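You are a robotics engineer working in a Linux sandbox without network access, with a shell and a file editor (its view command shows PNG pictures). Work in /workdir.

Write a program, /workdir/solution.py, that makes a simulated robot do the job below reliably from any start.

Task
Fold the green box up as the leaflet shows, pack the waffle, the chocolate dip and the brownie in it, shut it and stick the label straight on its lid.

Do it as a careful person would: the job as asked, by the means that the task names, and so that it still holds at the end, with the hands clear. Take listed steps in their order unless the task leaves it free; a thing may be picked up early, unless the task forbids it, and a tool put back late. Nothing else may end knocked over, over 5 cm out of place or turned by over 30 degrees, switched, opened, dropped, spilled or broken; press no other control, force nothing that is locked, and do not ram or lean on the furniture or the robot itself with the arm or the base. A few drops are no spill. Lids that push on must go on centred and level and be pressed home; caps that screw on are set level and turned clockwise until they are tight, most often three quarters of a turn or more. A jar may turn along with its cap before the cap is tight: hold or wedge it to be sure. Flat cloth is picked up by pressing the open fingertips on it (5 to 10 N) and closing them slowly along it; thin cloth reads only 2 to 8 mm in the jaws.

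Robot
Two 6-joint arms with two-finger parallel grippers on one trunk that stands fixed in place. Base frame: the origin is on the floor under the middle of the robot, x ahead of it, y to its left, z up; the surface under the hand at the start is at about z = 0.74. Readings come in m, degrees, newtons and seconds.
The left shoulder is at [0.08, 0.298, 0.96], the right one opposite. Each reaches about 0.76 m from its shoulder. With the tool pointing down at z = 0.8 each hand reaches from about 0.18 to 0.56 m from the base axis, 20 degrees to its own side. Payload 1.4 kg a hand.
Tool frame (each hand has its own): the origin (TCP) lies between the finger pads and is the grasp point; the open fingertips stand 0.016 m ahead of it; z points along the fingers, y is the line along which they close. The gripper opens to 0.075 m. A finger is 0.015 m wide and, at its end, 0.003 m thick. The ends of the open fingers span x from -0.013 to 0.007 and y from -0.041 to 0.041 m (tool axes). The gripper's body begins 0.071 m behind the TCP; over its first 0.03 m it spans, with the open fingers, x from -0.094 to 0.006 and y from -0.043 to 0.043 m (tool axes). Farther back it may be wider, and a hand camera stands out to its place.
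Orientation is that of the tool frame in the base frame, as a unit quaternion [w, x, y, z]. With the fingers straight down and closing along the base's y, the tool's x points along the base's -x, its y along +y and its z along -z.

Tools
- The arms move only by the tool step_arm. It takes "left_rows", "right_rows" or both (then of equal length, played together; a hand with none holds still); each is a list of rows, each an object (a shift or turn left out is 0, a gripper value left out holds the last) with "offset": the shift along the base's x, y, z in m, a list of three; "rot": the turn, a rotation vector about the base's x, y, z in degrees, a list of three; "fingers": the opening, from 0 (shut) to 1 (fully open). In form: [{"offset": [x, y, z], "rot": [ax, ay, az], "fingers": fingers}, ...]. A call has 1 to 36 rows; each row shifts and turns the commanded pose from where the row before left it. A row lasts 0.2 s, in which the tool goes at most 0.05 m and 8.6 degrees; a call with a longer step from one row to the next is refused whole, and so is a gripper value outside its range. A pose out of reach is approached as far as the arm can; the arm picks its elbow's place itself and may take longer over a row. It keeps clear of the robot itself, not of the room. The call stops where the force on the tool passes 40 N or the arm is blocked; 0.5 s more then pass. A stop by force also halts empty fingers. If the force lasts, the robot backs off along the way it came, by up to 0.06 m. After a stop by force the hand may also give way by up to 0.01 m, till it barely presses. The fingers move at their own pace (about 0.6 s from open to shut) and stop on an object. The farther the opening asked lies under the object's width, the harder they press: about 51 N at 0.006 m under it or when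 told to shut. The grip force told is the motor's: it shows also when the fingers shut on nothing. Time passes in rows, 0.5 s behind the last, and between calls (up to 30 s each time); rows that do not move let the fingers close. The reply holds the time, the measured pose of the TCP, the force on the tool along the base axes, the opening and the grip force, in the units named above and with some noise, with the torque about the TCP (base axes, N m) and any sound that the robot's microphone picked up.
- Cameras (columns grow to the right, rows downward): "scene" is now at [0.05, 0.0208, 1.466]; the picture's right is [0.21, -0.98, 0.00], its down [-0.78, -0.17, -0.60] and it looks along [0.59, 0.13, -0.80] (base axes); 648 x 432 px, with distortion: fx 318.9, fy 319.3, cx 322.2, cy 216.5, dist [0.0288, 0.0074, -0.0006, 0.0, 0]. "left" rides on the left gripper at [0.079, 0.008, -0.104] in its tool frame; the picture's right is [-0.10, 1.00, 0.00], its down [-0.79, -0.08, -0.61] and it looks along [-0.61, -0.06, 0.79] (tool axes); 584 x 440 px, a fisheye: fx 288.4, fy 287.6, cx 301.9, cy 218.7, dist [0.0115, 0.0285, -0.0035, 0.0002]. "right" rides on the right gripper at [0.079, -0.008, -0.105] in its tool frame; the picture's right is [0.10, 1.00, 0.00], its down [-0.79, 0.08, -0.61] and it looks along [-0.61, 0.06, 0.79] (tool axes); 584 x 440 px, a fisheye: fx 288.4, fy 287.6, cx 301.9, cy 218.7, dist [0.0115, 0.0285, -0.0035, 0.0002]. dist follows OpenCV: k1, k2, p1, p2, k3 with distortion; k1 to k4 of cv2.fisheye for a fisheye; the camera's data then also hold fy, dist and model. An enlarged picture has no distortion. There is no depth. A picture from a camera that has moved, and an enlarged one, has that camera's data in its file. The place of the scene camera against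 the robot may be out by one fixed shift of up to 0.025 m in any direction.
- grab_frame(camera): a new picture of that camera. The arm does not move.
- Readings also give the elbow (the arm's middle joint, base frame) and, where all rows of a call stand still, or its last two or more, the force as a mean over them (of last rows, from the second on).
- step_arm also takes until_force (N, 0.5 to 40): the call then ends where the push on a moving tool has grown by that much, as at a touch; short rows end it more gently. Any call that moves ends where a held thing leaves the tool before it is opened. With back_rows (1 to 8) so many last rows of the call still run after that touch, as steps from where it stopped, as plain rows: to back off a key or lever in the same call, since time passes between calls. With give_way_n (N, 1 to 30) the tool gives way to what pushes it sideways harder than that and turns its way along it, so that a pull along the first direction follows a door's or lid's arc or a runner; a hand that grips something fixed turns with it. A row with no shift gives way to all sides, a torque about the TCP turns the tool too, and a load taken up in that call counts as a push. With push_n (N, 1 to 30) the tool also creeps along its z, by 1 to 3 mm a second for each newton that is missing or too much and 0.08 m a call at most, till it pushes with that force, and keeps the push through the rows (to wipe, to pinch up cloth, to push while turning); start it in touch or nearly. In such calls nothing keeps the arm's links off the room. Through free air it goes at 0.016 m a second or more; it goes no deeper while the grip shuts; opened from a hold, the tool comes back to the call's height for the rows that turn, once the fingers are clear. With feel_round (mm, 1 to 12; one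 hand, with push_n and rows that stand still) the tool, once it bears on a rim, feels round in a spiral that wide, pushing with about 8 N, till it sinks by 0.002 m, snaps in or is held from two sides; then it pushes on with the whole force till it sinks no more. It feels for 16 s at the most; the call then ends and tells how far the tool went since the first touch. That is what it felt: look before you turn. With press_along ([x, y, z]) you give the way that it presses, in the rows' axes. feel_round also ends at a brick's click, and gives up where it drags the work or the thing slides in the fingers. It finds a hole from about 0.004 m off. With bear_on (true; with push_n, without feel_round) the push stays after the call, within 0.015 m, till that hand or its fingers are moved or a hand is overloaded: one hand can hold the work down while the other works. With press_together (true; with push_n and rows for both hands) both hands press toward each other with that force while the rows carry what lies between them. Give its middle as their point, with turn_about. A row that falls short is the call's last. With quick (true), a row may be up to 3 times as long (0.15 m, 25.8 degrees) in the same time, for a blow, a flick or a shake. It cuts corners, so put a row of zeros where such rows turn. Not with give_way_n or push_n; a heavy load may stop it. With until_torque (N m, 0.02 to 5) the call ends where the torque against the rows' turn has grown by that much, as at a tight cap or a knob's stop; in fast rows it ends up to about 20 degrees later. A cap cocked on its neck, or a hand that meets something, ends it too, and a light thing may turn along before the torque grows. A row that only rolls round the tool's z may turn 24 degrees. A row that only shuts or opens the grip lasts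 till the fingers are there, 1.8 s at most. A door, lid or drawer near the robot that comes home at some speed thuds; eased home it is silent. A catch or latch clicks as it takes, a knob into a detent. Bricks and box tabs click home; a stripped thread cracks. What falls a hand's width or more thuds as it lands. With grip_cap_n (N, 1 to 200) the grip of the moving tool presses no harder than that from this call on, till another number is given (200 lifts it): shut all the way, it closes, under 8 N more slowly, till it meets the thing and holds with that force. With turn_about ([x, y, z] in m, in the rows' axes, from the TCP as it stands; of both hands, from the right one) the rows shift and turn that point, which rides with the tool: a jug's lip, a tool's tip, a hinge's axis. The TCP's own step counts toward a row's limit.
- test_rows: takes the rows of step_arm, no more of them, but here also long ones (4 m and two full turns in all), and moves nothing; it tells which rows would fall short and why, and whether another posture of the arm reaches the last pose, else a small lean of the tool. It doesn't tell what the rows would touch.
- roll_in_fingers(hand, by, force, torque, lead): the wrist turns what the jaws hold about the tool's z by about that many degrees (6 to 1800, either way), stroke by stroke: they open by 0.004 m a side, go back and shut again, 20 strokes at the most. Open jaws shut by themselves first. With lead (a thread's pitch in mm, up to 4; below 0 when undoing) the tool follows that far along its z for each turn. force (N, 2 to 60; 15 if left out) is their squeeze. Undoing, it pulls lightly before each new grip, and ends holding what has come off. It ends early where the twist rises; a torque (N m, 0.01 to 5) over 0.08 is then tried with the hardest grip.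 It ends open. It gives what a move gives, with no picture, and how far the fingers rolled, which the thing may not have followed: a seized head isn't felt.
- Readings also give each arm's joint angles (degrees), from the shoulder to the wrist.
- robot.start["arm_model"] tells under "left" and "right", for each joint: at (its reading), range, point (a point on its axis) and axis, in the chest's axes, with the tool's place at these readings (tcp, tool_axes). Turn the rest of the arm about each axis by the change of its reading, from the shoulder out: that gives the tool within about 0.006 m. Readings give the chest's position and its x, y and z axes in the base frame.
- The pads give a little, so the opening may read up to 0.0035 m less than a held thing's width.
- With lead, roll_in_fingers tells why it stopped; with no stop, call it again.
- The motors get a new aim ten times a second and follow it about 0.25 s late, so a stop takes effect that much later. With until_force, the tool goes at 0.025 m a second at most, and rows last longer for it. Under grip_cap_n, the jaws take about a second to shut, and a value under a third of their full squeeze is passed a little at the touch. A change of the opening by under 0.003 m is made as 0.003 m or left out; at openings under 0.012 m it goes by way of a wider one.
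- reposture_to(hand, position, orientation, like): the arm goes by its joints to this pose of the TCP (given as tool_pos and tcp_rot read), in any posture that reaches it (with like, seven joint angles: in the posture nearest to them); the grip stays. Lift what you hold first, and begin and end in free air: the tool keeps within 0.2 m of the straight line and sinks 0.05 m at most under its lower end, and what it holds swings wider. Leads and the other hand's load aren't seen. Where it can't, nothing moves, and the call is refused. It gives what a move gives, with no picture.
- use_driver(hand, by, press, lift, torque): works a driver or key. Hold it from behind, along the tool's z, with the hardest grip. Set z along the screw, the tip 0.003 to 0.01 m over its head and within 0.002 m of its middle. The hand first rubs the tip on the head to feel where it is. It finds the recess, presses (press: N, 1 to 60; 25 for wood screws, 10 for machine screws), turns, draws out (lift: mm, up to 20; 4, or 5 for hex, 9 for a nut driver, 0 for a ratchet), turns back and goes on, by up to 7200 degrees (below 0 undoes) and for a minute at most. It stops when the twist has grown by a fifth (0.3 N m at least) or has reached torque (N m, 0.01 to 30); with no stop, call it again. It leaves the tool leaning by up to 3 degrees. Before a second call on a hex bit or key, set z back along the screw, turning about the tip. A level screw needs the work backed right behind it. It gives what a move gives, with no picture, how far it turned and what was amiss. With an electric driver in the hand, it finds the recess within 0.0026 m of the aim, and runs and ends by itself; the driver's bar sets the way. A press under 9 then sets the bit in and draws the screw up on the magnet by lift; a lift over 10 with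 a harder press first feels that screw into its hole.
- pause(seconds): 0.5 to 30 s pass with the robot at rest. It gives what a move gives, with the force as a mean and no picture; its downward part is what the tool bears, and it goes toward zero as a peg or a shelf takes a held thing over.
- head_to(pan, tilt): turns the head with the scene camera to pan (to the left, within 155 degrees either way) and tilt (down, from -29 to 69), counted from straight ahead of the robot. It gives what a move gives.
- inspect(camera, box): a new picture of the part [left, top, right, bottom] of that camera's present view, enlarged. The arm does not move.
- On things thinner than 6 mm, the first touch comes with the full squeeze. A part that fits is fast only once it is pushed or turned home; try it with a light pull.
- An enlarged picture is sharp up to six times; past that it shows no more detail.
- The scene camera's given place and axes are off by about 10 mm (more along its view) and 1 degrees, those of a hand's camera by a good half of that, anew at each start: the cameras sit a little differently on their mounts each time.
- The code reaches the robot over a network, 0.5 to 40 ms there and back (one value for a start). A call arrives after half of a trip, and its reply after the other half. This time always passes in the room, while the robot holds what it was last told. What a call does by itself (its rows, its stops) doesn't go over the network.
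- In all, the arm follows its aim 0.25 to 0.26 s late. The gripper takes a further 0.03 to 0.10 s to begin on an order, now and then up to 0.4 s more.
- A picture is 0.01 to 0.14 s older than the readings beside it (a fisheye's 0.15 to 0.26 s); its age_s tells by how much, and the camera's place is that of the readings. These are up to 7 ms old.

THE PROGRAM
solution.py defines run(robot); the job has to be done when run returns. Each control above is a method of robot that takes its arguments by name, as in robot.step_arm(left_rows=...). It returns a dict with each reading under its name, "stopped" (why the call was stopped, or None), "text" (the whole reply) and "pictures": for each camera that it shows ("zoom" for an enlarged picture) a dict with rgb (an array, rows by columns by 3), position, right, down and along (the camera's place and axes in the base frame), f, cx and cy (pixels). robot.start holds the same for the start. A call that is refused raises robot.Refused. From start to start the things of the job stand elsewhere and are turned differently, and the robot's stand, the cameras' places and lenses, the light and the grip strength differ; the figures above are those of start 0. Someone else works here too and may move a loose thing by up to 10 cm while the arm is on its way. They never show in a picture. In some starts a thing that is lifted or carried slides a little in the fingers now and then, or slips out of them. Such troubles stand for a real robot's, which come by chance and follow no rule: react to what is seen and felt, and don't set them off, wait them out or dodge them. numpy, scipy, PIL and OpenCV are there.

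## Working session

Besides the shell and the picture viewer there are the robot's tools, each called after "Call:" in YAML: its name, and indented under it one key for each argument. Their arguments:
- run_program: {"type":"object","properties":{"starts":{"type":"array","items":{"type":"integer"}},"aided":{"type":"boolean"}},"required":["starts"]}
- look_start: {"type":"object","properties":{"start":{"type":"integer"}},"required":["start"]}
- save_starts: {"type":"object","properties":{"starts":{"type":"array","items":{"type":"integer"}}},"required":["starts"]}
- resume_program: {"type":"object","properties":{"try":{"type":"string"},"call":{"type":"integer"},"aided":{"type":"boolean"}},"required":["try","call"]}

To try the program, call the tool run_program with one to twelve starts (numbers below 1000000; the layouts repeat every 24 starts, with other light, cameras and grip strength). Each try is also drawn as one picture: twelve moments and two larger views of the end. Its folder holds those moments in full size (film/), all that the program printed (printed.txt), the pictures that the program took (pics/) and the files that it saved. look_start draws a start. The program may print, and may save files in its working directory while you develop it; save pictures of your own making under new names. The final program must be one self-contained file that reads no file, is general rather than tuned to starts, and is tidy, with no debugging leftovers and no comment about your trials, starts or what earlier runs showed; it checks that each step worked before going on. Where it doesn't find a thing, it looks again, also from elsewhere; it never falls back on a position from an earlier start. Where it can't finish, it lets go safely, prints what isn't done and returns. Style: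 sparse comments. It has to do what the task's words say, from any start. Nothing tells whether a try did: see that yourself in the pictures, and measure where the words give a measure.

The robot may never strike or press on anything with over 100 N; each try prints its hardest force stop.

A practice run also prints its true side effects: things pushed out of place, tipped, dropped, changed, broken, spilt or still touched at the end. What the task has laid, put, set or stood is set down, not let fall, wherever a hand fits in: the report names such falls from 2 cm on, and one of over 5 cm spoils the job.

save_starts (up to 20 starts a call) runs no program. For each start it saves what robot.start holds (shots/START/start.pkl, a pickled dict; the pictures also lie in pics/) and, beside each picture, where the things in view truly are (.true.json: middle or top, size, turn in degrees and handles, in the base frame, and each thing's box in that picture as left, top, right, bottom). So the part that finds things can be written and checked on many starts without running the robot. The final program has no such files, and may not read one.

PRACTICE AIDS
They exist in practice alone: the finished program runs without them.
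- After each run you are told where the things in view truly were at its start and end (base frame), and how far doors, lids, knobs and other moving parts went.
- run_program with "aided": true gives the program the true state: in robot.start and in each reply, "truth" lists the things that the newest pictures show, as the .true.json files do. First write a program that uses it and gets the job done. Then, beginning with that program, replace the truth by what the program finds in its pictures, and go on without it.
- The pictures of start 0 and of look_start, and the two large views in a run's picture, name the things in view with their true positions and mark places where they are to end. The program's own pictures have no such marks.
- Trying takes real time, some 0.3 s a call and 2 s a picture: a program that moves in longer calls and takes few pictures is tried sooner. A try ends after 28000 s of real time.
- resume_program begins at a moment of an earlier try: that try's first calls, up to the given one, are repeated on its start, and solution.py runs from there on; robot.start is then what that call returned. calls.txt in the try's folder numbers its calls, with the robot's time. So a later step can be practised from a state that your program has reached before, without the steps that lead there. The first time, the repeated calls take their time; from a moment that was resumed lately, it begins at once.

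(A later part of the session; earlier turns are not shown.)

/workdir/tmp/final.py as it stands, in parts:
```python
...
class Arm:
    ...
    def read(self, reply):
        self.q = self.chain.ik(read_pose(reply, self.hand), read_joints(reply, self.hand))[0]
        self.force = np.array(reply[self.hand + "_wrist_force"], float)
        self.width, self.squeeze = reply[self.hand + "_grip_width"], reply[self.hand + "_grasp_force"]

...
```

```bash
cd /workdir && cp -r src src_bak_091 && cat final.sh build.sh && wc -l src/*.py
```

```text
#!/bin/bash
# final.sh [out] : the program without any logging
cd /workdir; python3 - "${1:-solution.py}" <<'P'
import glob,re,sys
text='\n\n\n'.join(open(f).read().strip('\n') for f in sorted(glob.glob('src/*.py')))+'\n'
out=[l for l in text.split('\n') if not re.match(r'\s*(if [^:]*: )?(self\.trace\w*\(|self\.mark\(|note\()',l)]
open(sys.argv[1],'w').write('\n'.join(out))
P
python3 -m py_compile ${1:-solution.py} && python3 tmp/chk.py ${1:-solution.py} x
#!/bin/bash
# ./build.sh exp/x.py [checkpoint.pkl]
cd /workdir; (for f in src/*.py exp/dev.py $1; do cat $f; echo; echo; done
if [ -n "$2" ]; then python3 -c "
import base64,zlib,pickle,sys
b=open('$2','rb').read(); print('CK=%r'%base64.b64encode(zlib.compress(b)).decode()); print('resume at call',pickle.loads(b)[0],file=sys.stderr)"; fi) > solution.py; python3 -m py_compile solution.py && echo built
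   148 src/00_head.py
   180 src/10_model.py
   397 src/20_arm.py
   129 src/30_calib.py
   193 src/35_see.py
   114 src/36_things.py
   195 src/50_job.py
   144 src/52_watch.py
    55 src/55_slide.py
   175 src/56_food.py
    84 src/57_layout.py
   366 src/60_fold.py
   171 src/70_lid.py
   151 src/75_label.py
   242 src/80_main.py
     2 src/90_run.py
  2746 total
```

```bash
cd /workdir && cat src/80_main.py src/90_run.py && cat src/50_job.py
```

```text
# ---------------------------------------------------------------- the whole job

class Job(Labeller):
    def until(self, step, arm, crease, low, high=360, tries=10, hold=None):
        """Repeats a step, with the other hand holding the box, till this crease is seen between these angles."""
        for self.attempt in range(tries):
            if low < self.angles[crease] < high:
                return
            (hold or self.hold)(self.other(arm))
            self.trying(step, arm)
            self.park([arm])
            self.look(crease)
        if not low < self.angles[crease] < high:
            raise Trouble("the box's %s panel stays at %.0f degrees" % (crease, self.angles[crease]))

    def fold_left(self):
        L, R = self.arms
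        self.until(self.crease_back_ear, L, "bearL", 83)
        if self.angles["front"] < 40:
            self.until(self.lift_front_ear, L, "fearL", 12)
            self.until(self.lift_front_wall, L, "front", 15, tries=2)
            self.until(self.flatten_front_ear, L, "fearL", -90, 15)
        self.mark("wall20")
        if self.angles["fearL"] < 45:
            self.until(self.overbend_front_wall, L, "front", 83)
        self.until(self.crease_front_ear, L, "fearL", 84)
        self.until(self.lift_side, L, "outerL", 22)
        self.let_go(R)
        self.park([R])

    def fold_right(self):
        R = self.right
        self.until(self.crease_back_ear, R, "bearR", 83)
        self.until(self.crease_front_ear, R, "fearR", 84)
        self.until(self.lift_side, R, "outerR", 22)
        with suppress(Trouble):
            self.until(self.right_front_wall, R, "front", 84.5, 90.5, tries=4)

    def lock_side(self, arm):
        """Rolls a side in till both of its tabs are heard to click."""
        c, holder = "LR"[arm.side > 0], self.other(arm)
        for _ in range(5):
            if arm is self.left:
                self.hold_side(holder, 14, 24)
            done = self.trying(self.roll_side, arm)
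            if done:
                self.release(arm, 0.022 if self.clicks >= 2 else 0.04)
            self.park([arm])
            if done and self.clicks >= 2:
                return self.note_locked(c)
            if arm is self.left:
                self.release(holder)
                self.park([holder])
            self.look("outer%s top%s inner%s" % (c, c, c))
        raise Trouble("the %s side is not locked" % arm.hand)

    def note_locked(self, c):
        self.locked |= {name + c for name in ("outer", "top", "inner", "fear", "bear")}
        if {"outerL", "outerR"} <= self.locked:
            self.locked |= {"front", "back"}
        self.angles.update(dict.fromkeys(self.locked, 90.0), rocked=False)

    def stand_back_wall(self):
        """Ends with the back wall upright in the left hand."""
        L, R = self.arms
        for _ in range(4):
            self.hold(R, (-8, 3, 0), (-0.7, 0.6, -1))
            gripping = self.trying(self.raise_back_wall, L)
            self.release(R, 0, 0.12)
            self.park([R])
            self.look("back")
            if gripping and self.trying(self.trim_back_wall, L) and self.angles["back"] > 83:
                return
            self.release(L, back=0.07)
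            self.park([L])
            self.look("back", "bearL")
        raise Trouble("the back wall is not up")

    def lock_sides(self):
        L, R = self.arms
        if L.load.any():
            self.let_go(L)
            self.park([L])
        if "outerR" not in self.locked:
            self.stand_back_wall()
            self.mark("free")
            self.lock_side(R)
            self.release(L, 0.017, 0.07)
            self.park([L])
            self.look("outerL")
        self.mark("right")
        if "outerL" not in self.locked:
            self.lock_side(L)
        self.retire(R)
        self.look()

    def turn_for_packing(self):
        self.hold_side(self.left)
        self.turn_box(self.left, self.packing_place)
        self.release(self.left)
        self.park()
        self.look()

    def pack_food(self):
        for name in FOOD:
            filled = self.filled()
            for tries in range(11):
                self.survey()
                if name not in self.food:
                    break
                if tries == 10:
                    raise Trouble("the %s is not in the box" % name)
                if gap(self.B, self.packing_place) @ np.array([1, 0.002]) > 0.04:
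                    self.turn_for_packing()
                if self.packing(name, self.food[name]):
                    self.trying(self.pack, name)
                else:
                    self.trying(self.move_aside, name, apply(self.B, patch(mm(260, 200), 0.03)))
                self.park([self.left])
            self.packed.add(name)
            if self.filled() < filled + 0.0003:
                print("The %s is no longer outside the box, but doesn't show in it." % name)

    def fold_wing(self, arm):
        if self.angles["wing" + "LR"[arm.side > 0]] < 40:
            self.swing_wing(arm)
            self.park([arm])
            self.look("wing" + "LR"[arm.side > 0])
        self.squeeze_wing(arm)

    def fold_wings(self):
        for arm, wing in ((self.right, "wingR"), (self.left, "wingL")):
            if self.angles[wing] <= 87:
                self.retire(arm)
                self.look()
                self.until(self.fold_wing, arm, wing, 87, hold=self.hold_in_place)

    def tuck_in(self, arm):
        """A lid that has sprung back half open has its flap bent already."""
        other = self.other(arm)
        if self.angles["lid"] > 25 and self.angles["tuck"] > 50:
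            self.back_up(other)
            self.touch_tuck(arm, 2)
            self.clasp_lid(arm)
            self.bear({other: self.force(0, -1, 0)}, 1)
            self.lower_lid(arm, 27)
            return self.release(other, 0)
        self.hold_in_place(arm)
        self.swing_tuck(other)
        self.release(arm)
        self.take_tuck_over(arm)
        self.clasp_lid(arm)
        self.park([other])
        self.mark("clasped")
        self.look("lid")
        if self.angles["tuck"] < 98:
            raise Trouble("the tuck flap has slipped from the fingertip")
        self.lower_lid(arm, np.interp(self.angles["tuck"], [112, 128], [31, 25]))

    def shut_lid(self):
        """The lid stays more than half shut only with its flap inside."""
        pressed = False
        for self.attempt in range(8):
            if pressed and self.angles["lid"] > 88:
                return
            if self.angles["lid"] > 62:
                pressed = self.trying(self.press_lid, self.right)
            elif not self.trying(self.tuck_in, self.right):
                self.retire(self.left)
            self.park()
            self.look("lid")
        raise Trouble("the lid is not shut")

    def plans_for_label(self):
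        """Turns the shut box a little first if one pinch can't well serve both at the feeder and on its lid."""
        def rating(B):
            return max((plan[0] for plan in self.label_plans(B)), default=-500)

        for _ in range(2):
            self.survey()
            now = rating(self.B)
            if now > -5:
                break
            then, arm = max(((rating(self.B @ pose(mm(0, 12, 0), rz(12 * arm.side))), arm) for arm in self.arms), key=lambda r: r[0])
            if then < now + 10:
                break
            self.trying(self.nudge, arm)
            self.park()
            self.look()
        return self.label_plans(self.B)

    def stick_label(self):
        self.park()
        tried = []
        for self.attempt in range(7):
            if self.label_on_lid():
                self.trying(self.rub_label, self.right)
                self.park()
                return
            plans = self.plans_for_label()
            if not plans:
                raise Trouble("the label is out of reach")
            _, arm, take, lay, pins = max(plans, key=lambda plan: plan[0] - sum(3 + 4 * (t == plan[2]) for a, t in tried if a is plan[1]))
            tried.append((arm, take))
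            note("label plan", arm.hand, take, lay, len(plans))
            if self.trying(self.peel_label, arm, take):
                self.trying(self.lay_label, arm, lay, pins)
            self.park()
            self.look()
        raise Trouble("the label is not on the lid")

    def let_all_go(self):
        for arm in self.arms:
            with suppress(Trouble, self.robot.Refused):
                self.retire(arm)

    def persist(self, step):
        """Does a step; after trouble, both hands let go and it is taken up again from what is then seen."""
        for tries in range(3):
            try:
                if tries and self.B is not None:
                    self.look(*self.unseen, *["back"] * int("back" not in self.locked and self.angles["back"] > 20))
                return step()
            except (Trouble, self.robot.Refused) as trouble:
                note("TROUBLE", trouble, re.findall(r", in (\w+)", traceback.format_exc()))
                self.let_all_go()
                if tries == 2:
                    raise Trouble(trouble)

    def work(self):
        tasks = {"fold the box": (self.get_bearings, self.survey, self.choose_place, self.arrange, self.fold_left, self.fold_right, self.lock_sides),
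                 "pack the food": (self.turn_for_packing, self.pack_food),
                 "shut the box": (self.fold_wings, self.shut_lid),
                 "stick the label on": (self.stick_label,)}
        for k, steps in enumerate(tasks.values()):
            try:
                for step in steps:
                    self.persist(step)
            except Trouble as trouble:
                print("Not done: %s (%s)." % (", ".join(list(tasks)[k:]), trouble))
                return
        print("The box is packed, shut and labelled.")
def run(robot):
    Job(robot).work()
# ---------------------------------------------------------------- the job

HEAD_TILT = 57


def tool(tip, along, camera):
    """Tool pose with the fingertips at tip, the fingers along `along` and the camera's side toward `camera`."""
    z = unit(along)
    x = unit(np.asarray(camera, float) - z * np.dot(camera, z))
    R = np.array([x, np.cross(z, x), z]).T
    return pose(np.asarray(tip, float) - R @ TIP, R)


class Cell(Rig):
    """The robot with its cameras."""

    def __init__(self, robot):
        super().__init__(robot)
        self.scene_fix = np.eye(4)
        self.B = None
        self.angles = dict.fromkeys(CREASES, 0.0)
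        self.locked, self.packed, self.food, self.misses = set(), set(), {}, {}
        self.flat = {"wingL", "wingR", "tuck"}
        self.attempt, self.unseen = 0, ()

    def force(self, *newtons):
        return self.B[:3, :3] @ np.array(newtons, float)

    def rest_pose(self, arm):
        return pose([0.24, -0.47 * arm.side, 0.99], rz(-25 * arm.side) @ DOWN)

    def obstacles(self):
        return cKDTree(box_points(self.B, self.angles))

    def transit(self, arm, first, last):
        """Poses from here to `first`, and on to `last` by a way that keeps the arm off the box and the other arm."""
        if self.B is None:
            return [arm.true_pose(q) for q in arm.route([first, last])]
        obstacles = self.obstacles()
        A, C = first[:3, 3], last[:3, 3]
        near, out = min(A[0], C[0], self.B[0, 3]), -arm.side * max(-arm.side * A[1], -arm.side * C[1])
        ways = [[]] + [[pose([max(near - back, 0.28), out - arm.side * wide, max(A[2], C[2]) + up], blend(first, last, s)[:3, :3])]
                       for back, wide, up in ((0.03, 0, 0), (0.07, 0.04, 0.02), (0.11, 0.09, 0.04)) for s in (1, 0)]
        ways += [[shifted(first, [-back, 0, up]), shifted(last, [-back, 0, up])] for back, up in ((0.04, 0.03), (0, 0.07), (-0.05, 0))]
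        ways += [[shifted(last, [ahead, -arm.side * 0.12, 0])] for ahead in (0, 0.05)]
        inner = min(A, C, key=lambda p: np.linalg.norm(p - self.B[:3, 3]))

        def beside(wide, back, up, s):
            return pose(np.maximum(inner + self.force(arm.side * wide, -back, up), [0.28, -1, 0]), blend(first, last, s)[:3, :3])

        ways += [[beside(wide, back, up, s)] for back, up in ((0.07, 0), (0.12, 0.02)) for wide in (0.1, 0.17, 0.03) for s in (0.5, inner is C)]
        for x in np.random.default_rng(0).uniform((0.2, 0, 0, 0, 0.04, 0.02, 0), (0.36, 0.12, 0.06, 1, 0.18, 0.12, 0.04), (30, 7)):
            ways.append([beside(*x[:4]), beside(*x[4:], inner is C)][::1 if inner is C else -1])
        best = -np.inf, None
        for via in ways:
            path = arm.route([first, *via, last])
            start = np.argmin([gap(arm.true_pose(q), first) @ np.array([1, 0.001]) for q in path])
            rooms = np.array([np.r_[arm.room(q, obstacles), self.apart({arm: q}) + 0.01] for q in path[start:]])
            spare = (rooms - np.minimum(0.018, np.minimum(rooms[0], rooms[-1]) - 0.004)).min()
            best = max(best, (spare, path), key=lambda b: b[0])
            if spare >= 0:
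                break
        self.trace_route(arm, [w is via for w in ways].index(True), best[0], rooms)
        return [arm.true_pose(q) for q in best[1]]

    def park(self, arms=None, fingers=None):
        try:
            self.play({arm: self.transit(arm, lifted(arm.goal, 0.16), self.rest_pose(arm)) for arm in arms or self.arms}, fingers)
            for arm in arms or self.arms:
                self.find_aim(arm)
        except Trouble:
            for arm in arms or self.arms:
                self.unwind(arm)

    def unwind(self, arm):
        """Lifts a hand that can't follow its path, and has the robot take it to rest by its joints."""
        T = self.rest_pose(arm)
        with suppress(Trouble):
            self.send({arm: [(shifted(arm.told, [0.02, 0, 0.1]), None)]})
        with suppress(self.robot.Refused):
            x, y, z, w = Rotation.from_matrix(T[:3, :3]).as_quat()
            self.take(self.robot.reposture_to(hand=arm.hand, position=T[:3, 3].tolist(), orientation=[w, x, y, z],
                                              like=np.insert(np.degrees(arm.posture(T)), 2, 0).tolist()))
        arm.restart(self.reply)

    def approach(self, arm, T, fingers, clear=0.11, tolerance=0.0015):
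        """Up, across at a height of `clear` over the table, and down to T, slowly at the end."""
        path = self.transit(arm, lifted(arm.goal, clear), lifted(raised(T, 0.025), clear))
        self.play({arm: path}, fingers, {arm: np.zeros(3)})
        self.find_aim(arm)
        self.play({arm: line(path[-1], raised(T, 0.025), 0.04, 7) + line(raised(T, 0.025), T, 0.006)})
        if tolerance:
            self.settle([arm], tolerance)

    def release(self, arm, opening=0.022, back=0.09):
        """Takes the load off, opens the jaws a little more and draws the hand back along the fingers."""
        arm.contact = TIP
        self.play({arm: [arm.T] * 3}, loads={arm: np.zeros(3)})
        if opening:
            self.grip(arm, min(1.0, (arm.width + opening) / OPEN), grip_cap_n=200)
        self.go({arm: arm.goal @ pose([0, 0, -back])})

    def retire(self, arm):
        """Lets go of what this hand holds, unless it is at rest, and takes it out of the way."""
        if gap(arm.goal, self.rest_pose(arm))[0] > 0.03:
            with suppress(Trouble):
                self.release(arm)
            self.park([arm])

    def trying(self, step, *args):
        """Does a step; where it is stopped or out of reach, the hands that made it draw back."""
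        busy = [arm for arm in args if isinstance(arm, Arm)] or self.arms
        try:
            step(*args)
            return True
        except Trouble as trouble:
            note("trying", trouble)
            for arm in busy:
                for back in (0.06, 0.03):
                    with suppress(Trouble):
                        self.release(arm, 0.012, back)
                        break
            return False

    def scene(self):
        view = View(self.robot.grab_frame(camera="scene")["pictures"]["scene"])
        view.T = self.scene_fix @ view.T
        return view

    def zoom(self, points, margin=12):
        """An enlarged scene picture of these points."""
        pixels = self.wide.project(points)
        low = np.maximum(pixels.min(0) - margin, 0)
        high = np.minimum(pixels.max(0) + margin, self.wide.size - 1)
        view = View(self.robot.inspect(camera="scene", box=[int(v) for v in (*low, *high)])["pictures"]["zoom"])
        view.T = self.scene_fix @ view.T
        return view

    def hand_view(self, arm):
        view = View(self.robot.grab_frame(camera=arm.hand)["pictures"][arm.hand])
        view.T = arm.T @ arm.mount
        return view

    def sight_poses(self, arm, B):
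        """Varied poses from which the hand's camera sees the blank."""
        rng = np.random.default_rng(3)
        middle = apply(B, mm(0, 50, 0))
        poses = []
        for roll in (-75, -50, -25, 0, 0, 25, 50, 75, 95):
            for _ in range(300):
                R = (rx(arm.side * rng.uniform(-5, 50)) @ ry(rng.uniform(-40, 15))
                     @ rz(arm.side * (roll + rng.uniform(-12, 12))) @ DOWN)
                T = pose([rng.uniform(0.28, 0.48), -arm.side * rng.uniform(-0.06, 0.2), rng.uniform(0.865, 0.90)], R)
                eye = T @ arm.mount
                look = eye[:3, 2]
                spot = eye[:3, 3] + look * (TABLE - eye[2, 3]) / min(look[2], -0.01)
                if (look[2] < -0.55 and eye[2, 3] > 0.9 and np.linalg.norm(spot - middle) < 0.15
                        and arm.reaches(line(poses[-1] if poses else self.rest_pose(arm), T, 0.1, 25)) is not None):
                    poses.append(T)
                    break
        return poses

    def sights_of_blank(self, arm, B):
        sights = []
        for T in self.sight_poses(arm, B):
            self.play({arm: line(arm.goal, T, 0.045, 7.5) + [T]})
            view = self.hand_view(arm)
            seen = camera_from_blank(view, B)
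            if seen is not None:
                sights.append((arm.q.copy(), arm.way.copy(), seen, view))
        self.park([arm])
        return sights

    def calibrate(self):
        """Uses the flat blank as a target for all three cameras; it has to lie still till they have all seen it."""
        self.park(fingers=1.0)
        for self.pan in (0, 0, 12, -12):
            self.robot.head_to(pan=self.pan, tilt=HEAD_TILT)
            self.wide = self.scene()
            B = find_blank(self.wide)
            scene_in_blank = camera_from_blank(self.wide, B)
            if scene_in_blank is None:
                continue
            sights = {arm: self.sights_of_blank(arm, B) for arm in self.arms}
            note("sights", [len(s) for s in sights.values()])
            if min(map(len, sights.values())) >= 4 and gap(B, find_blank(self.scene())) @ np.array([1, 0.002]) < 0.016:
                break
        else:
            raise Trouble("the flat box was not found")
        tips = {arm: fingertips([s[3] for s in sights[arm]], arm.mount) for arm in self.arms}
        self.B = calibrate(self.arms, sights, tips, scene_in_blank, self.wide.T, B)
        self.correct_scene(self.B @ scene_in_blank @ inv(self.wide.T))

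    def correct_scene(self, T):
        self.scene_fix, self.wide.T = T @ self.scene_fix, T @ self.wide.T
```

```bash
cd /workdir && python3 - <<'P'
s=open('final.sh').read()
s=s.replace("""open(sys.argv[1],'w').write('\\n'.join(out))""","""text='\\n'.join(out)
text=text.replace('except Trouble as trouble:\\n            for arm in busy','except Trouble:\\n            for arm in busy')
open(sys.argv[1],'w').write(text)""")
open('final.sh','w').write(s)
P
./final.sh tmp/final.py; cat src/00_head.py; cat src/75_label.py; grep -n "trace\|note(\|mark(" tmp/final.py
```

```text
unused ['face_samples', 'run'] ['about', 'arc', 'beside', 'difference', 'drawn', 'find', 'jaws', 'laying', 'leaning', 'outside', 'pinch', 'press', 'push', 'rating', 'rect', 'residuals', 'spare', 'step', 'taking', 'tip', 'touch', 'under', 'unpack']
import re
from contextlib import suppress
from copy import copy
from itertools import chain, islice, product

import numpy as np
import cv2
from scipy.ndimage import map_coordinates
from scipy.optimize import least_squares, minimize
from scipy.spatial import cKDTree
from scipy.spatial.transform import Rotation

HANDS = ("left", "right")
TABLE = 0.74


# ---------------------------------------------------------------- geometry

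def unit(v):
    v = np.asarray(v, float)
    return v / (np.linalg.norm(v) + 1e-12)


def expm(w):
    return cv2.Rodrigues(np.asarray(w, float))[0]


def logm(R):
    return Rotation.from_matrix(R).as_rotvec()


def rx(deg):
    return expm([np.radians(deg), 0, 0])


def ry(deg):
    return expm([0, np.radians(deg), 0])


def rz(deg):
    return expm([0, 0, np.radians(deg)])


def pose(p=(0, 0, 0), R=None):
    T = np.eye(4)
    T[:3, 3] = p
    if R is not None:
        T[:3, :3] = R
    return T


def inv(T):
    return pose(-T[:3, :3].T @ T[:3, 3], T[:3, :3].T)


def apply(T, P):
    return np.asarray(P, float) @ T[:3, :3].T + T[:3, 3]


def hinge(point, axis, rad):
    R = expm(np.asarray(axis, float) * rad)
    return pose(point - R @ point, R)


def blend(A, B, s):
    turn = logm(B[:3, :3] @ A[:3, :3].T)
    return pose(A[:3, 3] + s * (B[:3, 3] - A[:3, 3]), expm(s * turn) @ A[:3, :3])


def gap(A, B):
    return np.linalg.norm(B[:3, 3] - A[:3, 3]), np.degrees(np.linalg.norm(logm(B[:3, :3] @ A[:3, :3].T)))


def polar(degrees, radius):
    return radius * np.cos(np.radians(degrees)), radius * np.sin(np.radians(degrees))


def tan(degrees):
    return np.tan(np.radians(degrees))


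def wrap(deg):
    return (deg + 180.0) % 360.0 - 180.0


def yaw_of(T):
    return np.degrees(np.arctan2(T[1, 0], T[0, 0]))


def read_pose(reply, hand):
    w, x, y, z = reply[hand + "_tcp_rot"]
    return pose(reply[hand + "_tool_pos"], Rotation.from_quat([x, y, z, w]).as_matrix())


DOWN = np.diag([-1.0, 1.0, -1.0])
REAL_JOINTS = [0, 1, 3, 4, 5, 6]


def read_joints(reply, hand):
    return np.radians(np.array(reply[hand + "_joint angles"], float)[REAL_JOINTS])


class Chain:
    """Kinematics of one arm, in the base frame."""

    def __init__(self, start, hand):
        m = start["arm_model"][hand]
        chest = pose(start["chest position"], np.array(start["chest axes"], float).T)
        self.zero = np.radians(np.array(m["at"], float)[REAL_JOINTS])
        self.low, self.high = np.radians(np.array(m["range"], float)[REAL_JOINTS]).T
        self.points = apply(chest, np.array(m["point"], float)[REAL_JOINTS])
        self.axes = np.array([chest[:3, :3] @ unit(a) for a in np.array(m["axis"], float)[REAL_JOINTS]])
        R = Rotation.from_matrix(np.array(m["tool_axes"], float).T).as_matrix()
        self.home = chest @ pose(m["tcp"], R)

    def frames(self, q):
        T, points, axes = np.eye(4), np.zeros((6, 3)), np.zeros((6, 3))
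        for i in range(6):
            points[i] = T[:3, :3] @ self.points[i] + T[:3, 3]
            axes[i] = T[:3, :3] @ self.axes[i]
            T = T @ hinge(self.points[i], self.axes[i], q[i] - self.zero[i])
        return T @ self.home, points, axes

    def fk(self, q):
        return self.frames(q)[0]

    def jacobian(self, q):
        T, points, axes = self.frames(q)
        return T, np.vstack([np.cross(axes, T[:3, 3] - points).T, axes.T])

    def ik(self, goal, q, margin=(0.0, 0.0), stiff=0.15):
        low, high = self.low + margin[0], self.high - margin[1]
        q = np.array(q, float)
        weight = np.array([1, 1, 1, stiff, stiff, stiff])
        for _ in range(40):
            T, J = self.jacobian(q)
            e = np.r_[goal[:3, 3] - T[:3, 3], logm(goal[:3, :3] @ T[:3, :3].T)] * weight
            J = J * weight[:, None]
            for _ in range(3):
                dq = np.linalg.solve(J.T @ J + 2e-5 * np.eye(6), J.T @ e)
                stuck = ((q <= low) & (dq < 0)) | ((q >= high) & (dq > 0))
                if not stuck.any():
                    break
                J[:, stuck] = 0
            before, q = q, np.clip(q + dq * min(1.0, 0.35 / (np.abs(dq).max() + 1e-9)), low, high)
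            if np.abs(q - before).max() < 5e-5:
                break
        return q, np.abs(e).max()
# ---------------------------------------------------------------- the label

STICK_AT = pose([0.02, -0.004, LID_TOP])
FINGER_BACKS = np.array([(x, s * (3 + b / 4), 16 - b) for s in (-1, 1) for b in range(0, 88, 6) for x in (7, -1 - 0.9 * b)]
                        + [(x, s * 43, z) for s in (-1, 1) for x in range(-94, 7, 20) for z in (-71, -101)]) / 1000
# The robot keeps its arms farther apart than their shapes ask for, except at the fingertips.
HULL_BERTH = np.r_[np.where(HULL[:, 2] > -0.03, -0.012, 0.014), [0.014] * 6]


def nip(style, v, z):
    """Jaws across the label's faces: tilted about its width by one angle, and turned in that plane by the other."""
    tilt, turn, side = style
    along = rx(-tilt) @ rz(turn) @ [0, 1, 0]
    return tool(mm(turn / 6, v, z), along, side * np.cross(rx(-tilt)[:, 2], along))


def laying_height(style):
    """How near the lid the fingertips can come before another part of the hand meets the box, in mm."""
    P = apply(STICK_AT @ nip(style, -26, 0), FINGER_BACKS)
    over = (np.abs(P[:, 0]) < 0.11) & (np.abs(P[:, 1]) < 0.068)
    return max(20, 1000 * (LID_TOP - P[over, 2].min()) + 4)


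def fits_feeder(style):
    """Whether the open jaws come to the label with one finger over it and one under it, clear of the feeder."""
    for back in (0, 10, 20, 30):
        T = nip(style, -33, 2) @ pose(mm(0, 0, -back))
        for s in (-1, 1):
            P = apply(T, (FINGER + [0, 0.021, 0]) * [1, s, 1])
            if (((distance(np.eye(4), LABEL + 0.004, P) < 0) & (np.sign(s * T[2, 1]) * P[:, 2] < 0.003)).any()
                    or ((distance(inv(LABEL_ON_FEEDER), FEEDER + 0.008, P) < 0) & (P[:, 2] < 0.005)).any()):
                return False
    return True


class Labeller(Shutter):
    def label_plans(self, B):
        """A rating, an arm, its pinch at the feeder, the like pinch on a box at B, and the other hand's poses; the best first."""
        box, pinnings = cKDTree(box_points(B, SHUT)), {arm: self.pinnings(self.other(arm), B) for arm in self.arms}

        def taking(arm, style):
            T = self.label @ nip(style, -33, 2)
            least = 12 if fits_feeder(style) else -1000
            for T in (T, T @ pose(mm(0, 0, -30)), self.label @ nip(style, -10, 75)):
                if least > -4:
                    q, ease = arm.comfort(T)
                    least = min(least, ease, 1000 * arm.room(q, box).min() - 14)
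            reach = np.linalg.norm(apply(T, mm(0, 0, -150)) - arm.chain.points[1])
            return least - 0.4 * abs(style[0] - 35) - 250 * max(0, reach - 0.52) if least > -4 else -1000

        def laying(arm, style):
            low, least, joints = laying_height(style), 12, []
            for place in ((-12, 70), (-26, low), (-62, low + 6)):
                q, ease = arm.comfort(B @ STICK_AT @ nip(style, *place))
                least, joints = min(least, ease), joints + [q]
                if least < -4:
                    return -1000, []
            spare, pins = self.pinning(arm, joints[1:], pinnings[arm])
            return least + min(spare, 5) - 0.6 * low - 0.7 * abs(style[0] - 38), pins

        plans = []
        for arm, turn, side in product(self.arms, range(-75, 76, 15), (1, -1)):
            ease, take = max((taking(arm, style), style) for tilt in (20, 30, 40, 50, 60) for style in [(tilt, turn, side)])
            if ease > -500:
                rating, pins, lay = max(((*laying(arm, style), style) for tilt in (35, 42, 50, 60) for style in [(tilt, turn, side)]),
                                        key=lambda r: r[0])
                plans.append((rating + ease, arm, take, lay, pins))
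        return [plan for plan in sorted(plans, key=lambda plan: -plan[0]) if plan[0] > -500]

    def nudge(self, arm):
        """Turns the shut box by some 12 degrees, with a push on this arm's end of its front wall."""
        def tip(v):
            return self.at((arm.side * 80, v, 32), (-arm.side * 0.2, tan(25), -1), (arm.side, 0, 0))

        self.approach(arm, tip(-84), 0.0, tolerance=0.003)
        self.go({arm: tip(-36)}, step=0.005, loads={arm: self.force(0, 1.5, 0)})
        self.go({arm: [tip(-60), raised(tip(-70), 0.07)]}, step=0.012, loads={arm: np.zeros(3)})

    def peel_label(self, arm, style):
        ready = nip(style, -33, 2) @ pose(mm(0, 0, -30))
        up = np.clip(0.09 - (ready @ arm.mount)[2, 3], 0.01, 0.11)
        self.approach(arm, raised(self.label @ ready, up), 0.56, clear=0.12, tolerance=None)
        if not self.look_at_label(arm) and self.attempt < 3:
            raise Trouble("the label is not where it was seen")
        self.go({arm: self.label @ ready}, step=0.012, tolerance=0.003)
        self.go({arm: self.label @ nip(style, -33, 2)}, step=0.006, tolerance=0.001)
        if np.linalg.norm(arm.lag) > 0.006:
            raise Stopped("the jaws don't get to the label")
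        self.grip(arm, 0.0, grip_cap_n=20)
        self.go({arm: [self.label @ nip(style, v, z) for v, z in ((-31, 12), (-26, 25), (-18, 45), (-10, 75))]}, step=0.006)
        if self.look_at_label(arm):
            raise Trouble("the label has stayed on the feeder")

    def pinnings(self, arm, B):
        """Poses in which this arm's fingertips can press on the label's far half, with its hull there and just above."""
        poses = [B @ STICK_AT @ tool(mm(arm.side * 6, 29, 0), (-arm.side * out, ahead, -1), camera) for out in (0.3, 0.6, 0.9, 1.3)
                 for ahead in (-0.6, -0.3, 0, 0.3) for camera in ((0, -1, 0), (arm.side, -1, 0), (arm.side, 0, 0), (-arm.side, -1, 0))]
        return [(T, [arm.hull(q), arm.hull(arm.solve(raised(T, 0.04), q)[0])]) for T in poses for q, ease in [arm.comfort(T)] if ease > 4]

    def pinning(self, arm, joints, choices):
        """The pinnings that stay farthest from the arm that lays the label, and the best one's room to spare (mm)."""
        hulls = [arm.hull(q) for q in joints]

        def spare(others):
            return 1000 * min((np.linalg.norm(a[:, None] - b, axis=-1) - (ra + HULL_BERTH)[:, None] - rb - HULL_BERTH).min()
                              for a, ra in hulls for b, rb in others)

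        rated = sorted(((spare(others), T) for T, others in choices), key=lambda c: 10 * c[1][2, 2] - min(c[0], 15))
        return rated[0][0] if rated else -1000, [T for _, T in rated[:24:2]]

    def lay_label(self, arm, style, pins):
        """Touches the far end down and unrolls the label; the other hand pins it while the fingers are drawn off its glue."""
        low, F, other = laying_height(style), self.B @ STICK_AT, self.other(arm)
        free = 0.078 * np.array(polar(style[0] + 5, 1000))

        def tip(z):
            return F @ nip(style, np.interp(z, [10, free[1] - 10, free[1]], [-33, 38 - free[0], 45 - free[0]]), z)

        self.approach(arm, tip(free[1] + 12), None, clear=0.12, tolerance=0.001)
        self.trace("over", arm)
        self.go({arm: [tip(z) for z in np.linspace(free[1], low, 6)]}, step=0.004, tolerance=0.001)
        self.trace("laid", arm)
        off = F @ nip(style, -62, low + 6)
        allowed = (T for T in pins if self.allowed(
            [(other, raised(T, up), (0, 0, 0)) for up in (0.05, 0.02)] + [(other, shifted(T, self.force(0, -0.004, 0)), (0, 0, -8))]
            + [(arm, raised(blend(tip(low), off, k), up), (0, 0, 0)) for k in (0, 0.5, 1) for up in (0.022, 0)]))
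        for T in islice(chain(allowed, pins), 3):
            note("pin", [P is T for P in pins].index(True))
            if self.trying(self.press_on, other, T):
                break
        self.trace("pinned", other)
        with suppress(Stopped):
            self.play({arm: [raised(tip(low), 0.003)] * 3}, 0.13, grip_cap_n=200)
            self.go({arm: off}, step=0.004, skips=2)
        self.trace("off", arm)
        self.let_go(other, 0.025)
        self.go({other: shifted(other.goal, self.force(other.side * 0.08, 0, 0.02))})
        if np.linalg.norm(apply(arm.T, TIP) - apply(off, TIP)) > 0.015:
            self.go({arm: off}, 0.13, step=0.004)

    def press_on(self, arm, T):
        self.approach(arm, raised(T, 0.004), 0.0, clear=LID_TOP + 0.03, tolerance=None)
        self.go({arm: T}, step=0.004, loads={arm: [0, 0, -3]})
        self.bear({arm: [0, 0, -7]}, 3)
        if np.linalg.norm(arm.lag) > 0.015:
            raise Stopped("the fingertips don't get to the label")

    def rub_label(self, arm):
        for u, v in ((0, 30), (0, 0), (-15, -33), (15, -33)):
            self.press_on(arm, self.label @ tool(mm(u, v, 0), (-0.3, 0.15, -1), (0, -1, 0)))
            self.let_go(arm, 0.025)
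```

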